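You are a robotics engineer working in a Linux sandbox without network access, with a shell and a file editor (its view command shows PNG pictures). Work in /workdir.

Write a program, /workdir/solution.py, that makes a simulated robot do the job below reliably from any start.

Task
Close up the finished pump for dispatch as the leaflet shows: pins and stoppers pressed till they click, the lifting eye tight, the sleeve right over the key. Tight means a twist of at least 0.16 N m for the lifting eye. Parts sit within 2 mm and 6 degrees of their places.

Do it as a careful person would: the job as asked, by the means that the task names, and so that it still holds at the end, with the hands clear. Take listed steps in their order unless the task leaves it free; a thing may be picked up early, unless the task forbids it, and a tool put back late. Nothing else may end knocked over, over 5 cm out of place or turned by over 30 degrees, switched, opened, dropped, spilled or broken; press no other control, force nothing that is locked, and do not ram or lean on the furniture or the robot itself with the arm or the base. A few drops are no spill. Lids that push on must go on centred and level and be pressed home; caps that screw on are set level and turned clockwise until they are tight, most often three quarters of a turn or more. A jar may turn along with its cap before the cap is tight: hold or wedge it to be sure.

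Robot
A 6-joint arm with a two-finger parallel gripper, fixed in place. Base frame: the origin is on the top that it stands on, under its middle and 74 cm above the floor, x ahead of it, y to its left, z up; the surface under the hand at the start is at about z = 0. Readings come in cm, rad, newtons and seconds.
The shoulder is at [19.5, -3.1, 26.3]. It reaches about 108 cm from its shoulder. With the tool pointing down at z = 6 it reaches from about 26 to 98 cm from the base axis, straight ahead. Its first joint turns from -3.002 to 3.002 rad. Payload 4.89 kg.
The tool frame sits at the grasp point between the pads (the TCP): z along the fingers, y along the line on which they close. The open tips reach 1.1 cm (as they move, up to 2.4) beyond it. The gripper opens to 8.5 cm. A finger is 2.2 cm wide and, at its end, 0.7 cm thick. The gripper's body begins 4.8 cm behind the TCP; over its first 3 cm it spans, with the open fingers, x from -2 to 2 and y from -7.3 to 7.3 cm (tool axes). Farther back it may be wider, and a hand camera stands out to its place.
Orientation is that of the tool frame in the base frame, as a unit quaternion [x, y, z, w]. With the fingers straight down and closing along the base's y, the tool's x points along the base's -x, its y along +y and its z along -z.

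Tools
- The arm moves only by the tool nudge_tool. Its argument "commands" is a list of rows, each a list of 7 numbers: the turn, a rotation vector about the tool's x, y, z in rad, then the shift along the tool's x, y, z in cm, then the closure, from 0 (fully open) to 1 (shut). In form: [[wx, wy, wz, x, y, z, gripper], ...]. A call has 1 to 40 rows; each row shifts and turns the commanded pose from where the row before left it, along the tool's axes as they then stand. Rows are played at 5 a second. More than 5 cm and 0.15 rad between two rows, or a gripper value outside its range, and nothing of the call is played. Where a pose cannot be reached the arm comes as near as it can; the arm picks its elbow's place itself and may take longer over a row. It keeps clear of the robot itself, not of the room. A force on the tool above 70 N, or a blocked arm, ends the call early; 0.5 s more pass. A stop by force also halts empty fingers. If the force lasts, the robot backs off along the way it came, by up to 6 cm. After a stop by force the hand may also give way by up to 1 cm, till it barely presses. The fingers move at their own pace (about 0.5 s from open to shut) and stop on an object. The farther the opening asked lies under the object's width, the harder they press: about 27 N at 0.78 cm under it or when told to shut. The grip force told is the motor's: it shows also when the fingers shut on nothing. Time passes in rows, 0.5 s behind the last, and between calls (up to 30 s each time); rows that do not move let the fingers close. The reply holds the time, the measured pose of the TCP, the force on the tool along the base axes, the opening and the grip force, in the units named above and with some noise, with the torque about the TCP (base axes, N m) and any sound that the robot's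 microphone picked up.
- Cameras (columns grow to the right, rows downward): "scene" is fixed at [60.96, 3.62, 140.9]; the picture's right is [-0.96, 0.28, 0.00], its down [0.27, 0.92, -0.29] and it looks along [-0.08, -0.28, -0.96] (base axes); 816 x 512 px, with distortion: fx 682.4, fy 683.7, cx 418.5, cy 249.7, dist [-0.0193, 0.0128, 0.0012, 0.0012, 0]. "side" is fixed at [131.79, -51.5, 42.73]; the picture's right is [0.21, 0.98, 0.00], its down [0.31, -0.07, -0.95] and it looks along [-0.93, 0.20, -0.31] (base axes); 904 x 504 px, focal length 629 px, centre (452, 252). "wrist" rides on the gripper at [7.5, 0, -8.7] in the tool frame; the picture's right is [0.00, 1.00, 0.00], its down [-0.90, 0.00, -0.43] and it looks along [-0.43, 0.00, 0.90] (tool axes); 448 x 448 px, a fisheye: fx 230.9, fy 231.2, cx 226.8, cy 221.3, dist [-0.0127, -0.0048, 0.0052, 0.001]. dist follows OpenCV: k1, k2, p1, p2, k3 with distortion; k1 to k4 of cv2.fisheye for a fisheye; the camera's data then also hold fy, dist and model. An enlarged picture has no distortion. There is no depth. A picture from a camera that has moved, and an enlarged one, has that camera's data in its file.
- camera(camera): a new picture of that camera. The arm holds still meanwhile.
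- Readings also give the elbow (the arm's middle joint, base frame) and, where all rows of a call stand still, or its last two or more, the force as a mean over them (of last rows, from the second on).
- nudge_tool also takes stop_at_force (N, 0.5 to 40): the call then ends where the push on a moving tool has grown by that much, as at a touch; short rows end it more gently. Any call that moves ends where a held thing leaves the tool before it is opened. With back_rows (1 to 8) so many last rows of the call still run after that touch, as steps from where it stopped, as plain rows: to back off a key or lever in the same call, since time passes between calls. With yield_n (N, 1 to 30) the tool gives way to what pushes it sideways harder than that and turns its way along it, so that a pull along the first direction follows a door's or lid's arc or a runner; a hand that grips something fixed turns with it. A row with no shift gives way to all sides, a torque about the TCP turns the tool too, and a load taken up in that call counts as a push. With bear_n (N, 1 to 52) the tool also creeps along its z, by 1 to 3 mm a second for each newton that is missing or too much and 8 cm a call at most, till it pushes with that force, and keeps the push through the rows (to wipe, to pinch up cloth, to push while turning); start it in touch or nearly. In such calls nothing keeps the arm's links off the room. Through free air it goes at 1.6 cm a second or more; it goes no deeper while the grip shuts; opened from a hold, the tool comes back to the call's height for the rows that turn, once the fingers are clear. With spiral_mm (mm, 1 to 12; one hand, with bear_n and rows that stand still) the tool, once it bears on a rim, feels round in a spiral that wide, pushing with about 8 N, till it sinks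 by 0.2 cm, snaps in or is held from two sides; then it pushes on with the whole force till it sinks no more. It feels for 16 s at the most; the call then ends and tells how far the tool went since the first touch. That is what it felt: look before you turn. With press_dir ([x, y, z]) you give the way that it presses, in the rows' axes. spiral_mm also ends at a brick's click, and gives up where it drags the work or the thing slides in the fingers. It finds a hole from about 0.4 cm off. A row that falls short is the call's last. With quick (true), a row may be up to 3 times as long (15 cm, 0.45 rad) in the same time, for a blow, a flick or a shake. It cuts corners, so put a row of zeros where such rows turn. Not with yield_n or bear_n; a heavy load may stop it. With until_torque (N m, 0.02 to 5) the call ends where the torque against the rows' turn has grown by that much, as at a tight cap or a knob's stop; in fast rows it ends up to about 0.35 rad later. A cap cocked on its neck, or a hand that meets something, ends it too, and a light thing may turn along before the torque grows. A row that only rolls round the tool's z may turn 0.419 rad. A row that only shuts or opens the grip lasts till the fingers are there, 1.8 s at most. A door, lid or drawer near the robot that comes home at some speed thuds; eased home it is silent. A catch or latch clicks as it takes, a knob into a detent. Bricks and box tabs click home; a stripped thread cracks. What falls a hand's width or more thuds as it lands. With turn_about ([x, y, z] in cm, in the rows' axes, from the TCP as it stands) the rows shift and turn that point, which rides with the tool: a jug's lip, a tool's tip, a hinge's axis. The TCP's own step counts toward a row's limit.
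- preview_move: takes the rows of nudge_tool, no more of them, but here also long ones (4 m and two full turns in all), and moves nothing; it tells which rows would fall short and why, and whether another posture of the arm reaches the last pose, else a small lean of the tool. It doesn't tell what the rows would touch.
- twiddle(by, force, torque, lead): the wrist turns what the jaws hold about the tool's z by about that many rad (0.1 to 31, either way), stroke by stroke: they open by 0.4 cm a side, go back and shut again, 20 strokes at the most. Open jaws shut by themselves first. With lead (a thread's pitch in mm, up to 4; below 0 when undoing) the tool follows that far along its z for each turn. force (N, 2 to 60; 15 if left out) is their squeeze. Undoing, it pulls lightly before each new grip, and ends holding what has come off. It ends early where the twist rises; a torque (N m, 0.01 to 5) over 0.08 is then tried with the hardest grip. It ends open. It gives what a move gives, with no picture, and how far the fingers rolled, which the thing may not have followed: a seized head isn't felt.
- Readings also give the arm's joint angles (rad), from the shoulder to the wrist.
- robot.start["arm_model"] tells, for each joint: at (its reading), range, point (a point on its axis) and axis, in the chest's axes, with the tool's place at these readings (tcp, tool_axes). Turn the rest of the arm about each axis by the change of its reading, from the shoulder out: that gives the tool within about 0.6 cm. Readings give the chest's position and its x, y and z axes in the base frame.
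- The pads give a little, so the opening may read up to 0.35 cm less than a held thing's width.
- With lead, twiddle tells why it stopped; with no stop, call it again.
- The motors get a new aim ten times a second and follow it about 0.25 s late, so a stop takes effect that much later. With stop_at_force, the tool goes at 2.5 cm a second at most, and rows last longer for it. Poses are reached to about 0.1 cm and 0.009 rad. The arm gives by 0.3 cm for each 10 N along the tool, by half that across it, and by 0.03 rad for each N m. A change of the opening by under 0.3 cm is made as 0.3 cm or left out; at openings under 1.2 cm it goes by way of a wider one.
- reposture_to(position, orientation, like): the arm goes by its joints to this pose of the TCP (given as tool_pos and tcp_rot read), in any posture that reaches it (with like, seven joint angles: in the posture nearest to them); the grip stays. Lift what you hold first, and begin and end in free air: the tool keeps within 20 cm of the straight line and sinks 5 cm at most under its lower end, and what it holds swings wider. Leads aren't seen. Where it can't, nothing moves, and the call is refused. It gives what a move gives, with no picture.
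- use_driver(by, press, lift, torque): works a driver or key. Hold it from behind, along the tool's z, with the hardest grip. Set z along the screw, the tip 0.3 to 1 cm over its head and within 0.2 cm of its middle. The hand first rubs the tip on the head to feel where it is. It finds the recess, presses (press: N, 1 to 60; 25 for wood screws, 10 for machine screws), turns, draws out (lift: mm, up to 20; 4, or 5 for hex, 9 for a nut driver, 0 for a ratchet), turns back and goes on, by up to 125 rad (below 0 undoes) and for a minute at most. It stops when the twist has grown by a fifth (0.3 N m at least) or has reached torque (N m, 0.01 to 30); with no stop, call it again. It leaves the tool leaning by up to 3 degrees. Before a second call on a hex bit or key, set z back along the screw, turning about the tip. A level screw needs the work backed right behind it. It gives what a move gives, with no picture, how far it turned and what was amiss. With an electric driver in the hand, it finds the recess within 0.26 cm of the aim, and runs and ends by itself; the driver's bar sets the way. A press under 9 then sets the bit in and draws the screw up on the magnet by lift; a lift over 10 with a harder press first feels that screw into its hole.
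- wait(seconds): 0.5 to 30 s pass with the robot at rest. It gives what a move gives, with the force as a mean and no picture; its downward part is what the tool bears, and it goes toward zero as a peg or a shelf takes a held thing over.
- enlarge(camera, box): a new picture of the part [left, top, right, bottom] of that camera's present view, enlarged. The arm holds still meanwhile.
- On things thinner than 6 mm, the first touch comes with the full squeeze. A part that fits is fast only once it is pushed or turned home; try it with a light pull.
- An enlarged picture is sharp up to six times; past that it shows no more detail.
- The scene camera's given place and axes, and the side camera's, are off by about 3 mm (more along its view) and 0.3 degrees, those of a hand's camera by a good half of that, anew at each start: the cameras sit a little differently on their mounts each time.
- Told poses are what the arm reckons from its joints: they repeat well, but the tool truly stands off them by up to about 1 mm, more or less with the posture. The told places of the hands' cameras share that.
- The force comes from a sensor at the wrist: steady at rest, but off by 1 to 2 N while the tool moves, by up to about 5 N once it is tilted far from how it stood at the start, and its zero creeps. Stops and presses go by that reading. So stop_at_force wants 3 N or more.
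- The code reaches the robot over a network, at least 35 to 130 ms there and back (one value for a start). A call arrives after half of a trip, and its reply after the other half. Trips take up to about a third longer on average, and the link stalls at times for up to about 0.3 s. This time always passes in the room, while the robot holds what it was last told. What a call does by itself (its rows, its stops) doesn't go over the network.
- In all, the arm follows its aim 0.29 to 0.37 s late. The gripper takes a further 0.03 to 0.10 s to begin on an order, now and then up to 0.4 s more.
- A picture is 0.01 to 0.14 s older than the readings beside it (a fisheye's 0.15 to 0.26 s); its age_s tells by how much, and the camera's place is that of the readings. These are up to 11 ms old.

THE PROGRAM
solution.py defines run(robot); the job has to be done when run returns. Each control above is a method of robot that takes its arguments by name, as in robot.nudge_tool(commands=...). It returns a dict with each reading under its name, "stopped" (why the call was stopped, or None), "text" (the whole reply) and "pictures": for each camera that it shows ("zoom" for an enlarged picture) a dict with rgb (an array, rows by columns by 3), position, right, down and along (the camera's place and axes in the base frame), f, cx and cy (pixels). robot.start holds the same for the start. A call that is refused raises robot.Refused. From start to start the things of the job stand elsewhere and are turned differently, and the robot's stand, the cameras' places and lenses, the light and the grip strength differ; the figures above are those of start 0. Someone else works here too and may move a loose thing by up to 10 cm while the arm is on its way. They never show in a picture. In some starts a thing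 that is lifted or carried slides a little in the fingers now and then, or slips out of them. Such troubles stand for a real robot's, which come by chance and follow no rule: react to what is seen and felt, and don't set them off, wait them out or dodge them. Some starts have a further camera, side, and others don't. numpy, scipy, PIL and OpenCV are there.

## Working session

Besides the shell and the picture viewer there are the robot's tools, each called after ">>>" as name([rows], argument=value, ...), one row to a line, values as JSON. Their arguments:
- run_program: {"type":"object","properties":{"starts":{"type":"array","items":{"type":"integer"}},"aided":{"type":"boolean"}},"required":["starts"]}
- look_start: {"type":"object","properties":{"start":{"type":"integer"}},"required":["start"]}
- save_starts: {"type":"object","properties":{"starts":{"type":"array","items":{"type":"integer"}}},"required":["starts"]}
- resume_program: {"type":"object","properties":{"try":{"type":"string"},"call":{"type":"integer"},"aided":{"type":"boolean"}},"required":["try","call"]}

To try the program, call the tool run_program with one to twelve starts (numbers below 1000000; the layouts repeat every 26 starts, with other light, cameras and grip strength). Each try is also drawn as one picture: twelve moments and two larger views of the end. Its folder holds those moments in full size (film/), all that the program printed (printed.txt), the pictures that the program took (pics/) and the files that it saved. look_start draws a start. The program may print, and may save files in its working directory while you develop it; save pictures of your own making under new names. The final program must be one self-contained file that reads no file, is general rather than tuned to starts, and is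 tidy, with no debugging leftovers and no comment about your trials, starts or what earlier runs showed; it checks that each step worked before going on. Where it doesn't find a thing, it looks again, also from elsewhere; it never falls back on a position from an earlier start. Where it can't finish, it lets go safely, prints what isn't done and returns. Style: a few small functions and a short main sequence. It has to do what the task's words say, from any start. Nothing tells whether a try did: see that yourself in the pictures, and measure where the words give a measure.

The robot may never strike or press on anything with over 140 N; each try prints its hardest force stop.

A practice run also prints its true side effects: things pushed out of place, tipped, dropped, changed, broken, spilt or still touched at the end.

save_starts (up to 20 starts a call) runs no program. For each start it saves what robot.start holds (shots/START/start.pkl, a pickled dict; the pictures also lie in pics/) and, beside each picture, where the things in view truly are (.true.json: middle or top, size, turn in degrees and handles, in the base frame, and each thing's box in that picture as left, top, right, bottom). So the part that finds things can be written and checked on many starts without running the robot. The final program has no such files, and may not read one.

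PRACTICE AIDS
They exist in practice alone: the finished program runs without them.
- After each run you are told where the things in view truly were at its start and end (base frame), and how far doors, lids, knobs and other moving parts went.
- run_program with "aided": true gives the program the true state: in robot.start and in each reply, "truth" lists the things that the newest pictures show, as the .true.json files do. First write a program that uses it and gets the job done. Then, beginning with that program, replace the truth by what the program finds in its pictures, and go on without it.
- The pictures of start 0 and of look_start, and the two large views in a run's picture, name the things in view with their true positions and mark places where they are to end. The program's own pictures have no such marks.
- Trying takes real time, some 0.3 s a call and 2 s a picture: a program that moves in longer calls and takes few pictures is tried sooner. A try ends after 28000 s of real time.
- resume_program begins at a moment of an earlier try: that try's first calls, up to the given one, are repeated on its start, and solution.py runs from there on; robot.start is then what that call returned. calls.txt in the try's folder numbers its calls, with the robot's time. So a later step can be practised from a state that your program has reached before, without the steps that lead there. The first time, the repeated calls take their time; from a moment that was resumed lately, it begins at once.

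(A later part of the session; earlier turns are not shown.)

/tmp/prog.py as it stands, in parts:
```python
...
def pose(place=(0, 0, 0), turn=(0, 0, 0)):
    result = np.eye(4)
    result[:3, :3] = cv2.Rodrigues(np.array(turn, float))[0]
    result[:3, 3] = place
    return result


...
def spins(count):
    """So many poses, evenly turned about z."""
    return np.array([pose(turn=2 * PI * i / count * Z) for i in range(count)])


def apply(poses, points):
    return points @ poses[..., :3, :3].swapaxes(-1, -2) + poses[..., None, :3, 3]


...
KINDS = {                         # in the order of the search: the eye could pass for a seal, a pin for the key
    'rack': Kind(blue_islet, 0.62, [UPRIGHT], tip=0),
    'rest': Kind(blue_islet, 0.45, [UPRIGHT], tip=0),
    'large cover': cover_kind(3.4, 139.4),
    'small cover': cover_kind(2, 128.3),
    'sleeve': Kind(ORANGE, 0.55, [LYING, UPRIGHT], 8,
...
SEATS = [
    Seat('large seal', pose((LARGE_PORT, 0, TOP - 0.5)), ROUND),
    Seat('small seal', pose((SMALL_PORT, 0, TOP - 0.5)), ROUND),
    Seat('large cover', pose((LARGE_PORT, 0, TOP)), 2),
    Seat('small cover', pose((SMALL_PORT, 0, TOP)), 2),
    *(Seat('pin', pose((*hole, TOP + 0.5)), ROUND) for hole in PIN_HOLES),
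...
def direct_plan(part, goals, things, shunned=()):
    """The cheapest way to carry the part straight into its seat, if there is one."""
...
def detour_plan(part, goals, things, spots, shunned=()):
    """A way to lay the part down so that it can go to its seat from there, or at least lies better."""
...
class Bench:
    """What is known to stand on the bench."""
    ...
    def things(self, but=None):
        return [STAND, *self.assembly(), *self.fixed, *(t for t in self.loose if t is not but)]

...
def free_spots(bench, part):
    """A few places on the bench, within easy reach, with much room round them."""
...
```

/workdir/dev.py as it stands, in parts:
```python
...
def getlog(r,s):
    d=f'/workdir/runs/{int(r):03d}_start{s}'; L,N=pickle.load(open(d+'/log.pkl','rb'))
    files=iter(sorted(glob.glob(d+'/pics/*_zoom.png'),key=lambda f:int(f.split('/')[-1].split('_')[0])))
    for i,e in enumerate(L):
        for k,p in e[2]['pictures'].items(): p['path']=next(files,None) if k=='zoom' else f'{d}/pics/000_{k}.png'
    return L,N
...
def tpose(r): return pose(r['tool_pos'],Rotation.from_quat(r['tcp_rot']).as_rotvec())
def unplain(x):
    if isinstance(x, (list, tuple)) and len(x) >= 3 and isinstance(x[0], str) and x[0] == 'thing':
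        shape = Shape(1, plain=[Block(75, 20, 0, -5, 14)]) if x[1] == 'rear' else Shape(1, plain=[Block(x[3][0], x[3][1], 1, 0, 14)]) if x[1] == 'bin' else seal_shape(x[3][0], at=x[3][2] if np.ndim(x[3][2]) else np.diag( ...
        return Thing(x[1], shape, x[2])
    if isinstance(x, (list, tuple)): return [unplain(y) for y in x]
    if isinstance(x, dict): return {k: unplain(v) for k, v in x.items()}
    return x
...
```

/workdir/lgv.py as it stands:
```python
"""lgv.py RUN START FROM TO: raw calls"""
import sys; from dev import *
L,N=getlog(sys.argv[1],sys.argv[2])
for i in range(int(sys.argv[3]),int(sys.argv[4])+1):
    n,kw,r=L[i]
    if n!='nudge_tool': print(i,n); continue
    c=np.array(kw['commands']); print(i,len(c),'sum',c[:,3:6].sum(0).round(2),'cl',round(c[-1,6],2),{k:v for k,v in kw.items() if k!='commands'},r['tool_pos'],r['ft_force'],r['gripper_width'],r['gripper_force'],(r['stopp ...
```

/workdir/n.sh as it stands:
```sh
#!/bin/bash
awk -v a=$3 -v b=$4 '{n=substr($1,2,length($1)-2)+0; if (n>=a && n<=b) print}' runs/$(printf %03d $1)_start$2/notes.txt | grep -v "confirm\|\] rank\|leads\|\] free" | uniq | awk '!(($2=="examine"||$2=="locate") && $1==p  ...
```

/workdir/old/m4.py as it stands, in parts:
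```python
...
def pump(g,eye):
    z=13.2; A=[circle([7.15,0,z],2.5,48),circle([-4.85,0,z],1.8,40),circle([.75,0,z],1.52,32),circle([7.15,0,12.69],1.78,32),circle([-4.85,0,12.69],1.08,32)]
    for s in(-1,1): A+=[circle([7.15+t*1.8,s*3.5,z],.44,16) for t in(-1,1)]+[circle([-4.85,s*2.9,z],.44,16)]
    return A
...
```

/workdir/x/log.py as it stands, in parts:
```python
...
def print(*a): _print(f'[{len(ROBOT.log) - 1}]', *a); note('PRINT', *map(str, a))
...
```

View /workdir/runs/036_start137/film.png

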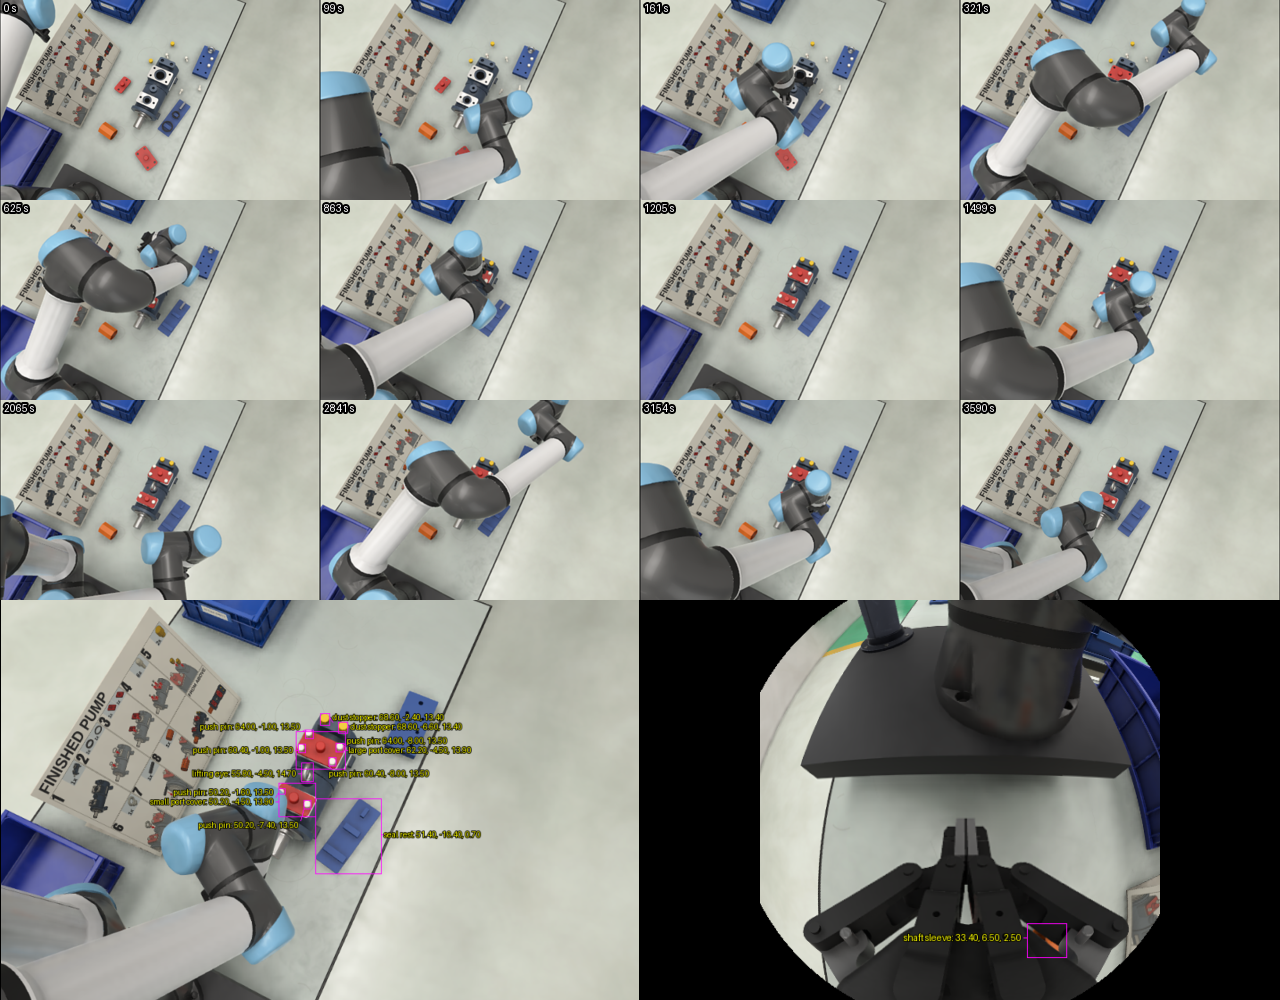

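```bash
cd /workdir && export OPENBLAS_NUM_THREADS=1 && python lgv.py 36 137 548 554; python lgv.py 36 137 956 962; awk '{n=substr($1,2,length($1)-2)+0; if (n>=540 && n<=560 || n>=950 && n<=965) print}' runs/036_start137/notes.txt | cut -c1-200; grep -c "locate" runs/036_start137/notes.txt; grep "leads" runs/036_start137/notes.txt | cut -c1-170 | head -30
```

```text
548 27 sum [-5.38 -3.81 -0.45] cl 0.99 {} [70.22, -15.22, 6.8] [-0.8, 0.5, 1.0] 0.0 26.9 
549 enlarge
550 16 sum [24.07  3.07 -1.87] cl 0.99 {} [55.58, -5.4, 19.1] [13.4, -25.1, 19.2] 0.0 26.8 
551 enlarge
552 11 sum [ 7.35 -7.78  9.4 ] cl 0.99 {} [55.25, -6.08, 18.74] [-0.6, -1.6, 0.6] 0.0 27.2 stopped in row 5: the force on the tool passed its limit at 75 N (the 
553 enlarge
554 14 sum [12.09 -7.12  7.06] cl 0.99 {} [52.25, -19.79, 9.22] [-0.6, 1.5, 0.2] 0.0 26.8 
956 29 sum [-3.36  0.48 -0.  ] cl 0.99 {} [49.26, 3.14, 8.88] [1.8, -0.1, 0.5] 0.0 27.6 
957 enlarge
958 18 sum [ 4.66 -9.63 -7.21] cl 0.99 {} [54.41, -3.12, 18.37] [-19.7, 45.7, 18.7] 0.0 26.4 
959 enlarge
960 5 sum [-4.67 -3.29 -2.58] cl 0.99 {} [54.45, -3.21, 18.48] [-2.4, 7.1, 1.2] 0.0 26.4 stopped in row 4: the force on the tool passed its limit at 80 N (the 
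961 enlarge
962 15 sum [ 0.7  -6.33 -2.93] cl 0.99 {} [57.39, -9.55, 20.17] [0.1, 1.0, -0.2] 0.0 27.8 
[541] rank 7
[541] free 0.34 [ 74.84 -17.11   1.53] plain [ 0.04 -0.13  0.04 -0.14]
[541] locate key 0.24 [ 74.84 -17.11   1.53] [ 0.23 -0.    0.97]
[541] locate key 0.24 [ 74.84 -17.11   1.53] [ 0.23 -0.    0.97]
[545] rank 28
[545] free 0.45 [ 74.84 -20.94   1.58] plain [0.31 0.15 0.   0.02]
[545] locate key 0.35 [ 74.84 -20.94   1.58] [-0.97 -0.02  0.26]
[545] locate key 0.35 [ 74.84 -20.94   1.58] [-0.97 -0.02  0.26]
[549] rank 1
[549] free -0.03 [67.85 -9.17  0.56] plain [0.24 0.4  0.36 0.4 ]
[549] locate key -0.13 [67.85 -9.17  0.56] [ 0.18 -0.14  0.97]
[549] locate key -0.13 [67.85 -9.17  0.56] [ 0.18 -0.14  0.97]
[551] leads key [55.02 -4.5  -0.02] 30 [(np.float64(0.28), np.float64(52.0), np.float64(-17.0), np.float64(1.0))]
[555] rank 27
[555] free 0.15 [ 52.37 -16.19   2.02] plain [ 0.33 -0.01  0.29  0.01]
[555] locate key 0.05 [ 52.37 -16.19   2.02] [ 0.93 -0.33  0.15]
[555] locate key 0.05 [ 52.37 -16.19   2.02] [ 0.93 -0.33  0.15]
[559] rank 30
[559] free 0.27 [58.68 -5.11 14.75] plain [0. 0. 0. 0.]
[559] locate key 0.17 [58.68 -5.11 14.75] [ 0.96 -0.12  0.25]
[559] locate key 0.17 [58.68 -5.11 14.75] [ 0.96 -0.12  0.25]
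[953] rank 0
[953] free 0.23 [48.71  1.49  2.54] plain [-0.03  0.11 -0.07  0.03]
[953] locate key 0.13 [48.71  1.49  2.54] [-0.   -0.07  1.  ]
[953] locate key 0.13 [48.71  1.49  2.54] [-0.   -0.07  1.  ]
[957] rank 12
[957] free 0.19 [48.18  1.57  1.72] plain [-0.03 -0.12 -0.02  0.07]
[957] locate key 0.09 [48.18  1.57  1.72] [ 0.17 -0.37  0.91]
[957] locate key 0.09 [48.18  1.57  1.72] [ 0.17 -0.37  0.91]
[959] leads key [55.02 -4.5  -0.02] 29 [(np.float64(0.3), np.float64(59.0), np.float64(-6.0), np.float64(12.0))]
[963] rank 24
[963] free 0.28 [58.13 -6.52 12.95] plain [0. 0. 0. 0.]
[963] locate key 0.18 [58.13 -6.52 12.95] [-0.74 -0.12  0.66]
[963] locate key 0.18 [58.13 -6.52 12.95] [-0.74 -0.12  0.66]
190
[254] leads pin [76.99 13.53  0.7 ] 4 [(np.float64(0.72), np.float64(76.0), np.float64(14.0), np.float64(1.0))]
[454] leads key [ 50.53 -11.36   0.  ] 36 [(np.float64(0.46), np.float64(49.0), np.float64(-8.0), np.float64(0.0))]
[551] leads key [55.02 -4.5  -0.02] 30 [(np.float64(0.28), np.float64(52.0), np.float64(-17.0), np.float64(1.0))]
[565] leads key [ 55.04 -19.5   -0.02] 34 [(np.float64(0.53), np.float64(53.0), np.float64(-17.0), np.float64(1.0))]
[579] leads key [40.02 -4.53 -0.03] 39 [(np.float64(0.48), np.float64(42.0), np.float64(-5.0), np.float64(8.0))]
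[594] leads key [ 40.04 -19.53  -0.03] 27 [(np.float64(0.33), np.float64(52.0), np.float64(-16.0), np.float64(1.0))]
[604] leads key [70.02 -4.48 -0.02] 26 [(np.float64(0.35), np.float64(75.0), np.float64(-17.0), np.float64(0.0))]
[618] leads key [ 70.04 -19.48  -0.02] 41 [(np.float64(0.33), np.float64(75.0), np.float64(-21.0), np.float64(1.0))]
[632] leads key [54.99 10.5  -0.03] 16 [(np.float64(0.16), np.float64(50.0), np.float64(0.0), np.float64(2.0))]
[646] leads key [39.99 10.47 -0.03] 14 [(np.float64(0.25), np.float64(34.0), np.float64(9.0), np.float64(0.0))]
[660] leads key [25.02 -4.55 -0.03] 12 [(np.float64(0.35), np.float64(34.0), np.float64(-3.0), np.float64(0.0))]
[674] leads key [ 25.04 -19.55  -0.03] 20 [(np.float64(0.11), np.float64(33.0), np.float64(-24.0), np.float64(0.0))]
[681] leads key [69.99 10.52 -0.02] 8 [(np.float64(0.24), np.float64(70.0), np.float64(21.0), np.float64(0.0))]
[691] leads key [24.99 10.45 -0.04] 10 [(np.float64(0.22), np.float64(32.0), np.float64(8.0), np.float64(0.0))]
[705] leads key [85.02 -4.45 -0.01] 11 [(np.float64(0.19), np.float64(88.0), np.float64(-15.0), np.float64(2.0))]
[719] leads key [ 85.04 -19.45  -0.01] 23 [(np.float64(0.23), np.float64(89.0), np.float64(-20.0), np.float64(2.0))]
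[733] leads key [84.99 10.55 -0.02] 8 []
[735] leads key [10.02 -4.58 -0.04] 7 []
[737] leads key [ 9.99 10.42 -0.04] 8 []
[739] leads key [100.02  -4.43  -0.01] 6 []
[741] leads key [100.04 -19.43  -0.01] 28 [(np.float64(0.24), np.float64(94.0), np.float64(-12.0), np.float64(0.0))]
[755] leads key [99.99 10.57 -0.01] 8 []
[769] leads key [96.66  4.4   0.  ] 6 []
[855] leads key [99.99 10.57 -0.01] 8 []
[857] leads key [100.02  -4.43  -0.01] 8 [(np.float64(0.1), np.float64(94.0), np.float64(3.0), np.float64(0.0))]
[863] leads key [84.99 10.55 -0.02] 8 [(np.float64(0.29), np.float64(94.0), np.float64(5.0), np.float64(0.0))]
[869] leads key [85.02 -4.45 -0.01] 17 [(np.float64(0.18), np.float64(86.0), np.float64(6.0), np.float64(0.0))]
[883] leads key [100.04 -19.43  -0.01] 22 [(np.float64(0.22), np.float64(92.0), np.float64(-24.0), np.float64(0.0))]
[897] leads key [ 85.04 -19.45  -0.01] 30 [(np.float64(0.28), np.float64(89.0), np.float64(-21.0), np.float64(2.0))]
[911] leads key [69.99 10.52 -0.02] 10 [(np.float64(0.35), np.float64(68.0), np.float64(1.0), np.float64(2.0))]
```

```bash
cd /workdir && ./n.sh 36 131 195 420 170 | grep -v "\] hand\|\] pump\|\] in \|examine\|press" | head -70
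```

```text
[201] STATE 5 pin 324
[201] PLAN pin 2.72 True [72.63 -7.68  0.7 ] width 1.4 tilts [60. 30.]
[204] hover pin 0.66 [ 0.08 -0.03 -0.  ]  0.66 1.0
[207] gripped 2.28 0.1 1.4 [ 0.57 -0.01 -1.21] False
[209] PRINT pin: the fingers missed the pin
[231] locate pin 0.03 [ 75.93 -10.37   1.19] [0.07 0.91 0.42]
[235] locate pin 0.05 [85.58 -9.75  2.33] [ 0.62  0.46 -0.63]
[239] locate pin 0.65 [72.64 -7.63  0.67] [ 0.48 -0.88  0.  ]
[239] SURVEY 0 lacks [] 363
[239] PLAN pin 3.17 True [72.23 -2.98  0.7 ] width 1.4 tilts [38. 52.]
[242] hover pin 0.6 [ 0.06 -0.01 -0.  ]  0.6 1.0
[245] gripped 1.36 28.2 1.4 [-0.03  0.04  0.08] True
[263] STATE 6 pin 367
[263] PLAN pin 4.14 True [72.64 -7.63  0.67] width 1.4 tilts [ 0. 90.]
[267] hover pin 0.71 [ 0.01 -0.04 -0.  ]  0.71 1.0
[271] gripped 1.36 27.7 1.4 [-0.01 -0.01  0.  ] True
[289] STATE 7 pin 370
[289] PLAN pin 3.48 True [ 75.98 -10.27   0.7 ] width 1.4 tilts [15. 75.]
[292] hover pin 0.65 [ 0.03  0.03 -0.  ]  0.65 0.76
[295] gripped 2.28 0.0 1.4 [-0.08  0.   -0.66] False
[297] PRINT pin: the fingers missed the pin
[315] locate pin 0.55 [85.29 -9.37  0.69] [0.96 0.27 0.  ]
[321] locate pin 0.76 [ 75.98 -10.3    0.72] [0.14 0.99 0.  ]
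[321] SURVEY 0 lacks [] 397
[321] PLAN pin 6.15 False [75.01  3.32  0.7 ] width 2.85 tilts [30. 30.]
[324] hover pin 0.83 [ 0.11  0.02 -0.  ]  0.83 1.0
[328] gripped 2.86 30.1 2.85 [-0.01 -0.02  0.06] True
[330] HEARD stopped in row 5: the held thing left the tool; the commanded pose is now the measured one
[330] PRINT pin: the arm was stopped: stopped in row 5: the held thing left the tool; the commanded pose is now the measured one
[348] locate pin 0.58 [85.29 -9.31  0.68] [0.96 0.27 0.  ]
[376] SCAN 26 lacks ['pin'] 499
[405] SCAN 29 lacks ['pin'] 581
[409] locate pin 0.1 [ 67.59 -10.52   0.75] [-0.02 -1.   -0.07]
[415] locate pin 0.06 [73.86 -4.58  1.41] [-0. -0. -1.]
[419] locate pin -0.05 [61.21  0.13  1.4 ] [ 0. -0. -1.]
```

```bash
cd /workdir && export OPENBLAS_NUM_THREADS=1 && for s in 131 133 134 135 136; do for n in $(grep "gripped.*False" runs/036_start$s/notes.txt | sed 's/^\[\([0-9]*\)\].*/\1/'); do echo "== $s $n"; ./n.sh 36 $s $((n-7)) $n 150 | grep "PLAN\|hover\|gripped"; python lgv.py 36 $s $((n-2)) $((n+2)) | cut -c1-220; done; done; echo; ./n.sh 36 136 528 546 170;  python lgv.py 36 136 536 543
```

```text
== 131 207
[201] PLAN pin 2.72 True [72.63 -7.68  0.7 ] width 1.4 tilts [60. 30.]
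[204] hover pin 0.66 [ 0.08 -0.03 -0.  ]  0.66 1.0
[207] gripped 2.28 0.1 1.4 [ 0.57 -0.01 -1.21] False
205 2 sum [-2.08 -0.02  4.03] cl 0.73 {} [74.1, -10.32, 3.58] [-0.6, 1.4, -1.5] 2.28 0.1 
206 2 sum [ 0.02  0.03 -0.04] cl 0.73 {} [74.19, -10.33, 3.59] [-0.8, 1.0, -1.6] 2.28 0.2 
207 9 sum [-0.61 -0.05  1.38] cl 0.73 {'stop_at_force': 5} [74.08, -10.24, 3.47] [-1.7, 1.0, -1.0] 2.28 0.1 stopped in row 4: the force on the tool changed by as much as was aske
208 1 sum [0. 0. 0.] cl 0.73 {} [74.09, -10.25, 3.47] [-1.4, 0.8, -1.2] 2.28 0.3 
209 3 sum [ 2.6 -0.  -5.5] cl 0.73 {} [75.75, -13.3, 8.46] [-0.6, 1.3, -2.0] 2.28 0.0 
== 131 295
[289] PLAN pin 3.48 True [ 75.98 -10.27   0.7 ] width 1.4 tilts [15. 75.]
[292] hover pin 0.65 [ 0.03  0.03 -0.  ]  0.65 0.76
[295] gripped 2.28 0.0 1.4 [-0.08  0.   -0.66] False
293 3 sum [ 0.5  -0.07  5.16] cl 0.73 {} [76.15, -8.76, 4.58] [-0.1, 0.2, 1.1] 2.28 0.0 
294 2 sum [0.06 0.07 0.02] cl 0.73 {} [76.24, -8.74, 4.59] [0.1, 0.0, 1.4] 2.28 0.1 
295 10 sum [ 0.22 -0.02  1.76] cl 0.73 {'stop_at_force': 5} [76.2, -8.88, 3.49] [0.2, -0.5, 0.8] 2.28 0.0 stopped in row 8: the force on the tool changed by as much as was aske
296 1 sum [0. 0. 0.] cl 0.73 {} [76.21, -8.89, 3.51] [0.1, -0.5, 0.8] 2.28 0.0 
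297 3 sum [-0.79  0.   -6.89] cl 0.73 {} [76.33, -7.8, 10.43] [-0.1, -0.4, 0.6] 2.28 0.1 
== 134 214
[209] PLAN pin 7.66 False [25.1  -6.92  0.7 ] width 2.85 tilts [38. 38.]
[212] hover pin 0.66 [ 0.09 -0.2   0.  ]  0.67 1.0
[214] gripped 3.81 0.1 2.85 [ 0.24  0.06 -0.69] False
212 enlarge
213 3 sum [-1.62  0.1   4.67] cl 0.56 {} [25.83, -8.27, 4.31] [-0.3, 0.8, 0.5] 3.81 0.0 
214 10 sum [-0.49  0.02  1.6 ] cl 0.56 {'stop_at_force': 5} [25.72, -7.91, 3.44] [-0.2, 1.4, -0.2] 3.81 0.1 stopped in row 8: the force on the tool changed by as much as was aske
215 1 sum [0. 0. 0.] cl 0.56 {} [25.72, -7.92, 3.45] [0.5, 1.2, 0.0] 3.81 0.2 
216 3 sum [ 1.85 -0.   -6.37] cl 0.56 {} [27.0, -10.07, 9.62] [0.5, 1.3, -0.2] 3.81 0.0 
== 134 328
[322] PLAN pin 13.35 False [25.12 -7.08  0.65] width 2.85 tilts [45. 31.]
[325] hover pin 0.47 [-0.02  0.06  0.  ]  0.54 1.0
[328] gripped 3.81 0.0 2.85 [ 0.09 -0.04 -0.4 ] False
326 3 sum [-1.59 -0.2   4.62] cl 0.56 {} [25.75, -8.45, 4.06] [-0.8, 1.5, 0.6] 3.81 0.0 
327 2 sum [-0.03 -0.08 -0.03] cl 0.56 {} [25.69, -8.56, 4.06] [-0.4, 1.3, 0.5] 3.81 0.0 
328 10 sum [-0.5   0.02  1.56] cl 0.56 {'stop_at_force': 5} [25.47, -8.08, 2.95] [0.0, 0.9, 0.8] 3.81 0.0 stopped in row 9: the force on the tool changed by as much as was aske
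329 1 sum [0. 0. 0.] cl 0.56 {} [25.47, -8.08, 2.97] [-0.2, 1.1, 0.5] 3.81 0.1 
330 3 sum [ 2.13  0.01 -6.12] cl 0.56 {} [26.55, -10.73, 8.79] [-0.2, 1.7, -0.9] 3.81 0.0 

[530] keyway -0.37107787
[530] examine key 0.82 0.87 [0.82 0.82 0.8  0.62] [0.03 0.01 0.09] [-0.    0.    0.01]
[530] STATE 14 sleeve 235
[532] mouth 0.89 0.92 0.7
[532] PLAN sleeve 3.0 True [ 35.28 -12.22   2.5 ] width 5 tilts [ 0. 45.]
[535] hover sleeve 0.89 [-0.01  0.03 -0.  ]  0.89 1.0
[539] gripped 5.0 34.6 5 [-0.03 -0.06 -0.1 ] True
[542] PRINT sleeve: the sleeve does not come along
[546] examine sleeve 0.13 0.02 [ 0.08  0.13  0.03  0.13  0.03  0.08 -0.08 -0.04 -0.16 -0.14 -0.14 -0.14 -0.17 -0.14 -0.16 -0.18 -0.01 -0.05 -0.06 -0.03 -0.04  0.02] [-0.0
536 3 sum [-0.04  0.02  5.25] cl 0.31 {} [35.22, -12.11, 5.36] [0.0, -2.2, 0.0] 5.88 0.2 
537 2 sum [ 0.05 -0.08  0.01] cl 0.31 {} [35.32, -12.18, 5.34] [-0.4, -2.5, 0.3] 5.88 0.1 
538 10 sum [0.02 0.04 1.74] cl 0.31 {'stop_at_force': 5} [35.32, -12.17, 3.7] [0.0, -1.6, 0.2] 5.88 0.1 
539 1 sum [0. 0. 0.] cl 0.56 {} [35.34, -12.18, 3.7] [-1.2, 1.0, 10.5] 5.0 34.6 
540 10 sum [-0.  -0.  -3.5] cl 0.56 {'stop_at_force': 18} [35.33, -12.17, 3.72] [-0.7, -1.6, -0.3] 5.0 34.3 stopped in row 1: the force on the tool changed by as much as was aske
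541 1 sum [0. 0. 0.] cl 0.31 {} [35.32, -12.17, 3.7] [-0.6, -1.5, -0.1] 5.88 0.1 
542 3 sum [-0.    0.01 -7.  ] cl 0.31 {} [35.29, -12.24, 10.68] [-0.1, -2.8, -0.5] 5.88 0.1 
543 8 sum [-9.02 -6.98 -5.56] cl 0.31 {} [46.97, -9.53, 16.25] [-0.4, -1.0, 0.1] 5.88 0.0 
```

```bash
cd /workdir && export OPENBLAS_NUM_THREADS=1 && cat vw.py | head -40; grep -h "gripped.*False" runs/036_start13[356]/notes.txt; grep -h -B6 "fingers missed" runs/036_start13[356]/notes.txt | cut -c1-160; python - <<'E'
from dev import *
L,N=getlog(36,131)
for i in (207,295): print(L[i][2]['text'])
L,N=getlog(36,134)
for i in (214,328): print(L[i][2]['text'])
E
```

```text
"""vw.py RUN START 'tags or call numbers' [cols] [size] : overlays of the logged pictures -> v/a.png"""
from dev import *
def pictures(r,s):
    L,N=getlog(r,s); N=unplain(N); M=E=pose(); F=[]
    for i,a,k in N:
        if 'mount' in k: M,E=k['mount'],k['scene']
        if 'state' in k: M,E=k['state']['arm']['mount_error'],k['state']['arm']['scene_error']; F=k['state']['bench']['fitted']
        if 'pump' in k: k['fitted']=[f.at(k['pump']@f.pose) for f in F] if isinstance(k['pump'],np.ndarray) else []
        if 'camera' in k:
            i=[j for j in range(i,0,-1) if L[j][0]=='enlarge'][k['back']//2]
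            yield i,a,k,Picture(shot_of(L[i]),k['camera'],[fingers(k['screens'],k['w'])])
        elif 'thing' in k and L[i][0]=='enlarge':
            sh=shot_of(L[i]); wrist=L[i][1]['camera']=='wrist'
            p=Picture(sh,campose(sh)@M if wrist else E@campose(sh),[fingers(k['tool'],k['w'])] if 'tool' in k else [])
            yield i,a,k,p
if __name__=='__main__':
    want=sys.argv[3].split(','); size=int(sys.argv[5]) if len(sys.argv)>5 else 448; ims=[]
    for s in sys.argv[2].split(','):
      for i,a,k,p in pictures(sys.argv[1],s):
        if any(w==str(i) or (not w.isdigit() and ' '.join(str(x) for x in a[:2]).startswith(w)) for w in want):
            T=[k['thing']]+([thing('pump',k['pump']),*k['fitted']] if 'pump' in k else []); kk=size/min(p.size)
            im=draw(p,T,T,k=kk); x=(im.shape[1]-size)//2; ims.append(label(im[:size,x:x+size],f'{s}:{i} {a[0]} {a[1] if isinstance(a[1],str) else ""} {[round(float(x),2) for x in a if isinstance(x,float)][:1]}'))
    sheet(ims,int(sys.argv[4]) if len(sys.argv)>4 else 4,'v/a.png')
[190] examine pin 0.85 0.8 [0.85 0.84 0.44 0.54 0.39 0.54 0.23 0.38] [-0.01 -0.    0.01] [-0.  0.  0.]
[190] examine pin 0.85 0.88 [0.85 0.84 0.44 0.54 0.39 0.54 0.23 0.38] [-0.01 -0.    0.01] [-0.  0.  0.]
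[190] STATE 7 pin 103
[190] PLAN pin 2.84 True [73.65 -3.16  0.7 ] width 1.4 tilts [45. 45.]
[193] hover pin 0.76 [ 0.13 -0.11 -0.  ]  0.76 1.0
[196] gripped 0.42 0.0 1.4 [ 0.01 -0.02 -0.1 ] True
[198] PRINT pin: the fingers missed the pin
--
[216] examine pin 0.79 0.77 [0.79 0.79 0.46 0.5  0.33 0.4  0.28 0.33] [ 0.01 -0.01  0.01] [-0.  0. -0.]
[216] examine pin 0.79 0.81 [0.79 0.79 0.46 0.5  0.33 0.4  0.28 0.33] [ 0.01 -0.01  0.01] [-0.  0. -0.]
[216] STATE 8 pin 118
[216] PLAN pin 2.1 True [84.83 -4.1   0.7 ] width 1.4 tilts [15. 75.]
[219] hover pin 0.6 [ 0.16  0.1  -0.  ]  0.6 1.0
[223] gripped 0.38 0.0 1.4 [-0.01  0.07  0.07] True
[225] PRINT pin: the fingers missed the pin
--
[171] examine pin 0.83 0.68 [0.83 0.83 0.48 0.49 0.39 0.35 0.23 0.33] [ 0.01 -0.04  0.03] [ 0.   -0.01  0.  ]
[171] examine pin 0.83 0.86 [0.83 0.83 0.48 0.49 0.39 0.35 0.23 0.33] [ 0.01 -0.04  0.03] [ 0.   -0.01  0.  ]
[171] STATE 6 pin 104
[171] PLAN pin 2.16 True [84.07 -2.58  0.7 ] width 1.4 tilts [15. 75.]
[174] hover pin 0.64 [0.09 0.09 0.  ]  0.64 1.0
[178] gripped 0.41 0.0 1.4 [ 0.   -0.03  0.01] True
[180] PRINT pin: the fingers missed the pin
t: 595.7
tool_pos: [74.08, -10.24, 3.47]
tcp_rot: [0.441, 0.745, 0.255, -0.43]
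ft_force: [-1.7, 1.0, -1.0]
torque: [0.14, 0.03, 0.0]
gripper_width: 2.28
gripper_force: 0.1
joint angles: [-0.513, 1.26, 0.0, 0.717, 1.004, 1.094, 0.302]
elbow: [41.61, -19.21, 39.3]
joints allow a turn about the tool's z of: [2.618, -3.316]
chest position: [0.02, -0.04, 26.31]
chest axes: [[1.0, 0.0, 0.0], [0.0, 1.0, 0.0], [0.0, 0.0, 1.0]]
stopped in row 4: the force on the tool changed by as much as was asked; the commanded pose now lies on the row's line, as far along as the tool got
t: 813.4
tool_pos: [76.2, -8.88, 3.49]
tcp_rot: [0.744, 0.655, -0.099, 0.088]
ft_force: [0.2, -0.5, 0.8]
torque: [0.1, 0.06, -0.01]
gripper_width: 2.28
gripper_force: 0.0
joint angles: [-0.227, 0.853, 0.0, 1.503, 2.382, 1.834, 1.47]
elbow: [37.41, -6.5, 54.29]
joints allow a turn about the tool's z of: [1.571, -4.538]
chest position: [0.02, -0.04, 26.31]
chest axes: [[1.0, 0.0, 0.0], [0.0, 1.0, 0.0], [0.0, 0.0, 1.0]]
stopped in row 8: the force on the tool changed by as much as was asked; the commanded pose now lies on the row's line, as far along as the tool got
t: 557.3
tool_pos: [25.72, -7.91, 3.44]
tcp_rot: [0.473, 0.819, 0.164, -0.281]
ft_force: [-0.2, 1.4, -0.2]
torque: [-0.13, 0.01, 0.01]
gripper_width: 3.81
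gripper_force: 0.1
joint angles: [-1.058, 0.325, 0.0, 2.559, 2.22, 1.574, -0.009]
elbow: [13.31, -11.52, 66.61]
joints allow a turn about the tool's z of: [2.967, -2.967]
chest position: [0.01, -0.01, 26.31]
chest axes: [[1.0, 0.0, 0.0], [0.0, 1.0, 0.0], [0.0, 0.0, 1.0]]
stopped in row 8: the force on the tool changed by as much as was asked; the commanded pose now lies on the row's line, as far along as the tool got
t: 863.6
tool_pos: [25.47, -8.08, 2.95]
tcp_rot: [0.518, 0.764, 0.215, -0.318]
ft_force: [0.0, 0.9, 0.8]
torque: [-0.14, -0.02, 0.01]
gripper_width: 3.81
gripper_force: 0.0
joint angles: [-1.136, 0.407, 0.0, 2.51, 2.131, 1.534, 0.038]
elbow: [13.71, -14.99, 65.29]
joints allow a turn about the tool's z of: [2.967, -2.967]
chest position: [0.01, -0.01, 26.31]
chest axes: [[1.0, 0.0, 0.0], [0.0, 1.0, 0.0], [0.0, 0.0, 1.0]]
stopped in row 9: the force on the tool changed by as much as was asked; the commanded pose now lies on the row's line, as far along as the tool got
```

```bash
cd /workdir && export OPENBLAS_NUM_THREADS=1 && ./n.sh 36 133 196 240 150 | head -12; echo; ./n.sh 36 135 223 260 150| head -12; echo; ./n.sh 36 136 178 220 150| head -12; echo; ./n.sh 36 134 214 260 150| head -12;  python vw.py 36 131 204,292 2 448; cp v/a.png v/b.png; python vw.py 36 134 212,325 2 448; python - <<'E'
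import cv2,numpy as np
a=cv2.imread('/workdir/v/a.png'); b=cv2.imread('/workdir/v/b.png'); cv2.imwrite('/workdir/v/c.png',np.vstack([b,a]))
E
```

```text
[196] gripped 0.42 0.0 1.4 [ 0.01 -0.02 -0.1 ] True
[198] PRINT pin: the fingers missed the pin
[202] examine pin 0.13 0.31 [ 0.09  0.09  0.12  0.06  0.13  0.06  0.02 -0.11] [-0.41  0.64  0.79] [-0.01 -0.07  0.01]
[218] locate pin 0.77 [74.38 -8.28  0.72] [ 0.94 -0.35  0.  ]
[218] SURVEY 0 lacks [] 123
[218] PLAN pin 2.99 True [74.38 -8.28  0.72] width 1.4 tilts [38. 52.]
[221] hover pin 0.8 [ 0.04 -0.01 -0.  ]  0.8 1.0
[225] gripped 1.37 28.2 1.4 [-0.02  0.01 -0.05] True
[228] hand pin 0.63 [ 0.02 -0.02  0.  ] [ 0.   -0.   -0.02] slid 0.53 [-0.45 -0.04  0.72] [0.01 0.08 0.01] 28.5
[228] pump [-0.01  0.02 -0.03]
[231] in [ 0.02 -0.03  0.69] 0.73 [ 0.3 -1.1  6.4] False False 28.3
[238] press -0.03 [-5.4  0.6 24.1] False True 0.0

[223] gripped 0.38 0.0 1.4 [-0.01  0.07  0.07] True
[225] PRINT pin: the fingers missed the pin
[229] examine pin 0.16 -0.04 [-0.08  0.03  0.06  0.1   0.11  0.16  0.04  0.16] [0.03 0.5  1.76] [-0.07  0.01 -0.  ]
[244] locate pin 0.69 [82.67  1.81  0.7 ] [-0.21  0.98  0.  ]
[244] SURVEY 0 lacks [] 133
[244] PLAN pin 2.1 True [82.67  1.81  0.7 ] width 1.4 tilts [15. 75.]
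[247] hover pin 0.62 [ 0.03 -0.02 -0.  ]  0.62 1.0
[251] gripped 1.34 34.2 1.4 [0.14 0.02 0.  ] True
[254] hand pin 0.77 [-0.16  0.02 -0.01] [0. 0. 0.] slid 0.77 [-0.14  0.02 -0.04] [0.   0.01 0.  ] 33.5
[254] pump [-0.   -0.08 -0.05]
[257] in [ 0.06 -0.04  0.42] 0.43 [2.4 2.9 8.8] False False 33.8

[178] gripped 0.41 0.0 1.4 [ 0.   -0.03  0.01] True
[180] PRINT pin: the fingers missed the pin
[184] examine pin 0.19 0.1 [0.19 0.19 0.12 0.17 0.04 0.18 0.01 0.01] [ 0.26  0.13 -0.02] [-0.02  0.01  0.  ]
[201] locate pin 0.75 [90.12 -8.05  0.7 ] [ 0.17 -0.99  0.  ]
[201] SURVEY 0 lacks [] 123
[201] PLAN pin 2.16 True [90.12 -8.05  0.7 ] width 1.4 tilts [15. 75.]
[204] hover pin 0.64 [ 0.03 -0.05  0.  ]  0.64 1.0
[208] gripped 1.36 30.1 1.4 [0.01 0.02 0.11] True
[211] hand pin 0.71 [-0.2  -0.05 -0.  ] [0. 0. 0.] slid 0.69 [-0.29 -0.05  0.13] [0.   0.01 0.  ] 30.2
[211] pump [ 0.03  0.01 -0.  ]
[214] in [0.03 0.02 0.5 ] 0.54 [-4.7 -2.9  5.7] False False 30.0

[214] gripped 3.81 0.1 2.85 [ 0.24  0.06 -0.69] False
[216] PRINT pin: the fingers missed the pin
[220] examine pin 0.22 0.15 [ 0.02  0.12  0.1   0.19  0.08  0.22 -0.   -0.08] [-0.71  0.15  0.97] [ 0.08 -0.06  0.01]
[236] locate pin 0.67 [25.12 -7.08  0.65] [0.66 0.75 0.  ]
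[236] SURVEY 0 lacks [] 195
[236] PLAN pin 9.28 False [ 31.66 -26.1    0.7 ] width 1.4 tilts [15. 15.]
[239] hover pin 0.68 [-0.   -0.01  0.  ]  0.68 1.0
[243] gripped 1.39 27.5 1.4 [-0.02 -0.05 -0.03] True
[255] locate pin 0.69 [ 60.55 -55.62   0.73] [-0.47 -0.88  0.  ]
[255] PLAN pin 2.8 True [ 60.55 -55.62   0.73] width 1.4 tilts [38. 52.]
[258] hover pin 0.46 [ 0.07 -0.02  0.  ]  0.45 1.0
```

View /workdir/v/c.png

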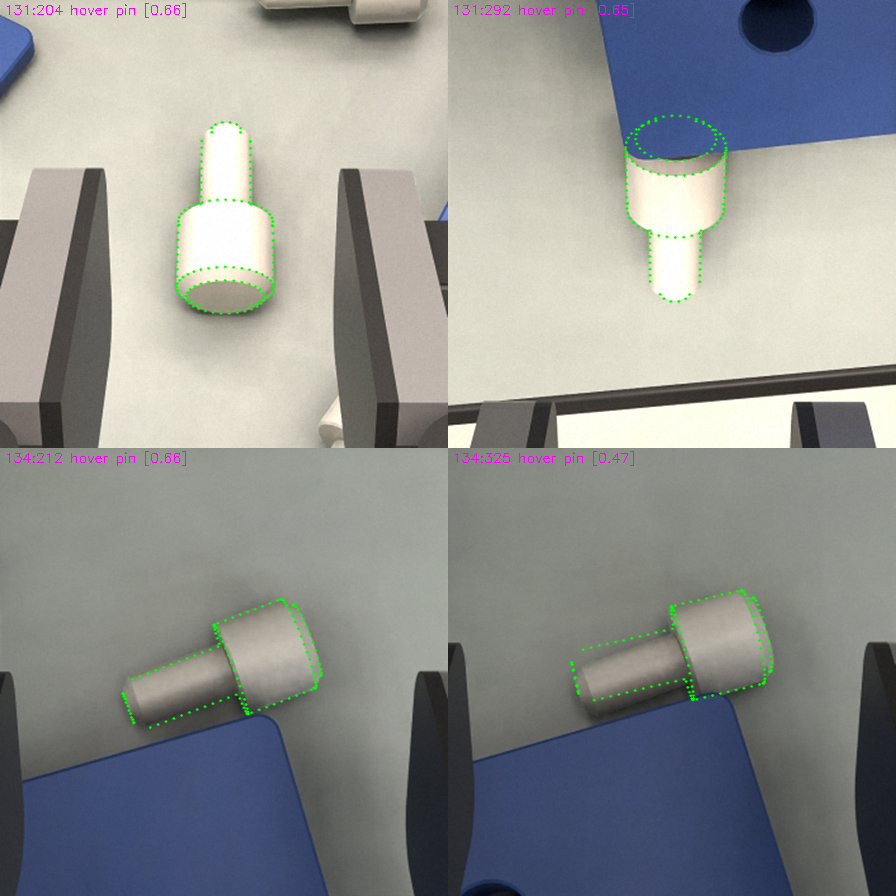

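```bash
cd /workdir && export OPENBLAS_NUM_THREADS=1 && cat > t55.py <<'E'
from dev import *
for d in sorted(glob.glob('runs/029_start*')+glob.glob('runs/03[01456]_start*')):
    r,s=d.split('/')[1].split('_start')
    try: L,N=getlog(r,s)
    except Exception as e: print(d,e); continue
    ks=[k for i,a,k in N if a[0]=='pump' and 'pump' in k and not isinstance(k['pump'],np.ndarray)]
    if not ks: continue
    P=inv(unplain(ks[0]['pump']).pose)
    for n,(i,a,k) in enumerate(N):
        if a[0]=='PRINT' and ('left the tool' in a[1] or 'slipped' in a[1]):
            name=a[1].split(':')[0]
            T=P@tpose(L[i][2])
            found=[(aa[2],aa[3]) for ii,aa,kk in N[n:] if aa[0] in('locate','confirm') and aa[1]==name and aa[2]>KINDS[name].sure]
            nxt=[(ii,aa) for ii,aa,kk in N[n:] if aa[0]=='PLAN']
            loc=[aa[3] for ii,aa,kk in N[n:] if aa[0]=='locate' and aa[1]==name and aa[2]>KINDS[name].sure and (not nxt or ii<=nxt[0][0])]
            print(r,s,i,name,'hand',T[:3,3].round(),'->',apply(P,loc[-1][None])[0].round(1) if loc else None,'calls',nxt[0][0]-i if nxt else None)
E
python t55.py
```

```text
029 41 262 pin hand [ 26. -11.  10.] -> [ 30.  -14.9   0.7] calls 34
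029 41 329 pin hand [ -7. -15.   6.] -> [ -4.1 -15.    0.8] calls 19
029 43 435 eye hand [-17.  -7.  14.] -> [-17.2   2.    0.9] calls 15
029 43 575 key hand [-7. -3. 19.] -> None calls 28
029 43 663 sleeve hand [-15.  -9.  13.] -> [-10.6 -11.    2.5] calls 15
029 44 215 small seal hand [-5.  0. 18.] -> None calls 31
029 44 762 key hand [-3. -8. 16.] -> [  0.2 -10.1   0.9] calls 14
029 46 390 large seal hand [ -6. -11.   7.] -> [ -6.4 -10.9   1.7] calls None
030 51 52 large seal hand [ 7. -0. 17.] -> [  0.5 -12.4   1.7] calls 30
030 67 57 large seal hand [ 7.  0. 16.] -> None calls 11
031 78 380 stopper hand [19.  1. 17.] -> [29.   1.7  1.1] calls 16
031 79 133 large seal hand [ -0. -14.   7.] -> [ -0.3 -14.4   1.7] calls 34
031 82 55 large seal hand [-11. -13.   7.] -> [-10.6 -13.2   1.7] calls 30
031 82 575 eye hand [40. -7.  6.] -> [41.2 -6.1  0.9] calls 15
031 82 716 key hand [  1. -15.   8.] -> [  0.5 -15.3   1.9] calls 14
031 83 52 large seal hand [  0. -14.   7.] -> [ -0.1 -14.2   1.6] calls 30
031 83 1060 eye hand [19.  6. 20.] -> [14.1 13.5  0.9] calls 15
031 87 392 eye hand [27.  2.  6.] -> [30.8  2.   0.9] calls 16
031 88 435 eye hand [ 5. -6. 25.] -> [-1.1 -4.7  1. ] calls None
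031 89 525 pin hand [10.  9. 13.] -> [ 9.  11.   1.4] calls None
034 101 273 pin hand [23.  9.  6.] -> [18.3  0.3  0.7] calls 24
034 101 581 eye hand [16. -5. 28.] -> None calls 36
034 101 627 eye hand [28. -6. 14.] -> [18.4  2.4  1. ] calls 15
034 92 471 key hand [  7. -12.   8.] -> None calls 35
034 93 56 large seal hand [  1. -13.   7.] -> [  1.1 -13.1   1.7] calls 30
034 94 270 stopper hand [23.  0. 21.] -> [  9.7 -12.7   1. ] calls 71
034 98 127 small cover hand [-13.  11.  13.] -> [-14.9  15.4   1.5] calls 24
034 98 477 eye hand [36. -4.  6.] -> [34.7 -3.6  1. ] calls 15
035 106 443 large seal hand [ 7. -0. 17.] -> [ -2.  -16.3   0.2] calls None
035 107 209 pin hand [10. -6. 16.] -> None calls 415
035 108 364 pin hand [17.  5. 19.] -> [13.6 14.2  0.7] calls 29
035 110 276 pin hand [19.  3. 18.] -> [18.1 -1.   0.7] calls 18
035 113 126 pin hand [15. -8. 22.] -> [17.2 -8.5  1.5] calls 27
035 113 402 eye hand [27.  3. 18.] -> [41.   5.3  1. ] calls 15
036 130 54 large seal hand [ -9. -15.   7.] -> [ -9.  -15.4   1.6] calls 30
036 131 330 pin hand [20.  4. 16.] -> [56.1 -1.3  0.6] calls 161
036 131 638 stopper hand [17.  2. 18.] -> [19.9  1.5  1.1] calls 16
036 133 345 stopper hand [22.  2. 17.] -> [19.4  7.5  1.1] calls 16
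036 137 444 key hand [-4. -7. 18.] -> None calls None
036 138 51 large seal hand [-13. -13.   7.] -> [-12.5 -13.5   1.7] calls 30
```

```bash
cd /workdir && export OPENBLAS_NUM_THREADS=1 && cat > t56.py <<'E'
from dev import *
import dev
def state(r,s,seat):
    L,N=getlog(r,s)
    return Bench(**[unplain(k['state']) for i,a,k in N if a[0]=='STATE' and a[1]==seat][0]['bench'])
b=state(36,137,13); key=[t for t in b.loose if t.name=='key'][0]
goals=b.pump.pose@SEATS[13].pose@spins(2)
for y in (-7.6,-8.1,-8.6,-9.1,-9.6):
  for yaw in (-36,0,-90):
    key.pose=pose((56.6,y,0),math.radians(yaw)*Z); things=b.things(but=key)
    d=direct_plan(key,goals,things); p=detour_plan(key,goals,things,free_spots(b,key))
    print(y,yaw,d and round(d.cost,1),p and (round(p.cost,1),p.hold.width,p.hold.aside,p.hold.nudge,np.degrees(np.arccos(-(key.pose@p.grip)[2,2])).round()))
E
python t56.py; ls runs/036_start137/pics | head -5; python - <<'E'
from dev import *
L,N=getlog(36,137); print(L[0][2]['pictures'].keys())
for s in range(128,140): print(s, list(getlog(36,s)[0][0][2]['pictures']))
E
```

```text
-7.6 -36 None None
-7.6 0 None None
-7.6 -90 None None
-8.1 -36 None None
-8.1 0 None None
-8.1 -90 None None
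-8.6 -36 None None
-8.6 0 None None
-8.6 -90 None None
-9.1 -36 None None
-9.1 0 None (np.float64(10.9), 4, 0.0, 0, np.float64(53.0))
-9.1 -90 None (np.float64(10.7), 1, 0.0, 0, np.float64(53.0))
-9.6 -36 None None
-9.6 0 None (np.float64(5.5), 4, 0.0, 0, np.float64(53.0))
-9.6 -90 None (np.float64(5.4), 1, 0.0, 0, np.float64(53.0))
000_scene.json
000_scene.png
000_side.json
000_side.png
000_wrist.json
dict_keys(['scene', 'wrist', 'side'])
128 ['scene', 'wrist', 'side']
129 ['scene', 'wrist', 'side']
130 ['scene', 'wrist', 'side']
131 ['scene', 'wrist', 'side']
132 ['scene', 'wrist', 'side']
133 ['scene', 'wrist', 'side']
134 ['scene', 'wrist', 'side']
135 ['scene', 'wrist', 'side']
136 ['scene', 'wrist', 'side']
137 ['scene', 'wrist', 'side']
138 ['scene', 'wrist', 'side']
139 ['scene', 'wrist', 'side']
```

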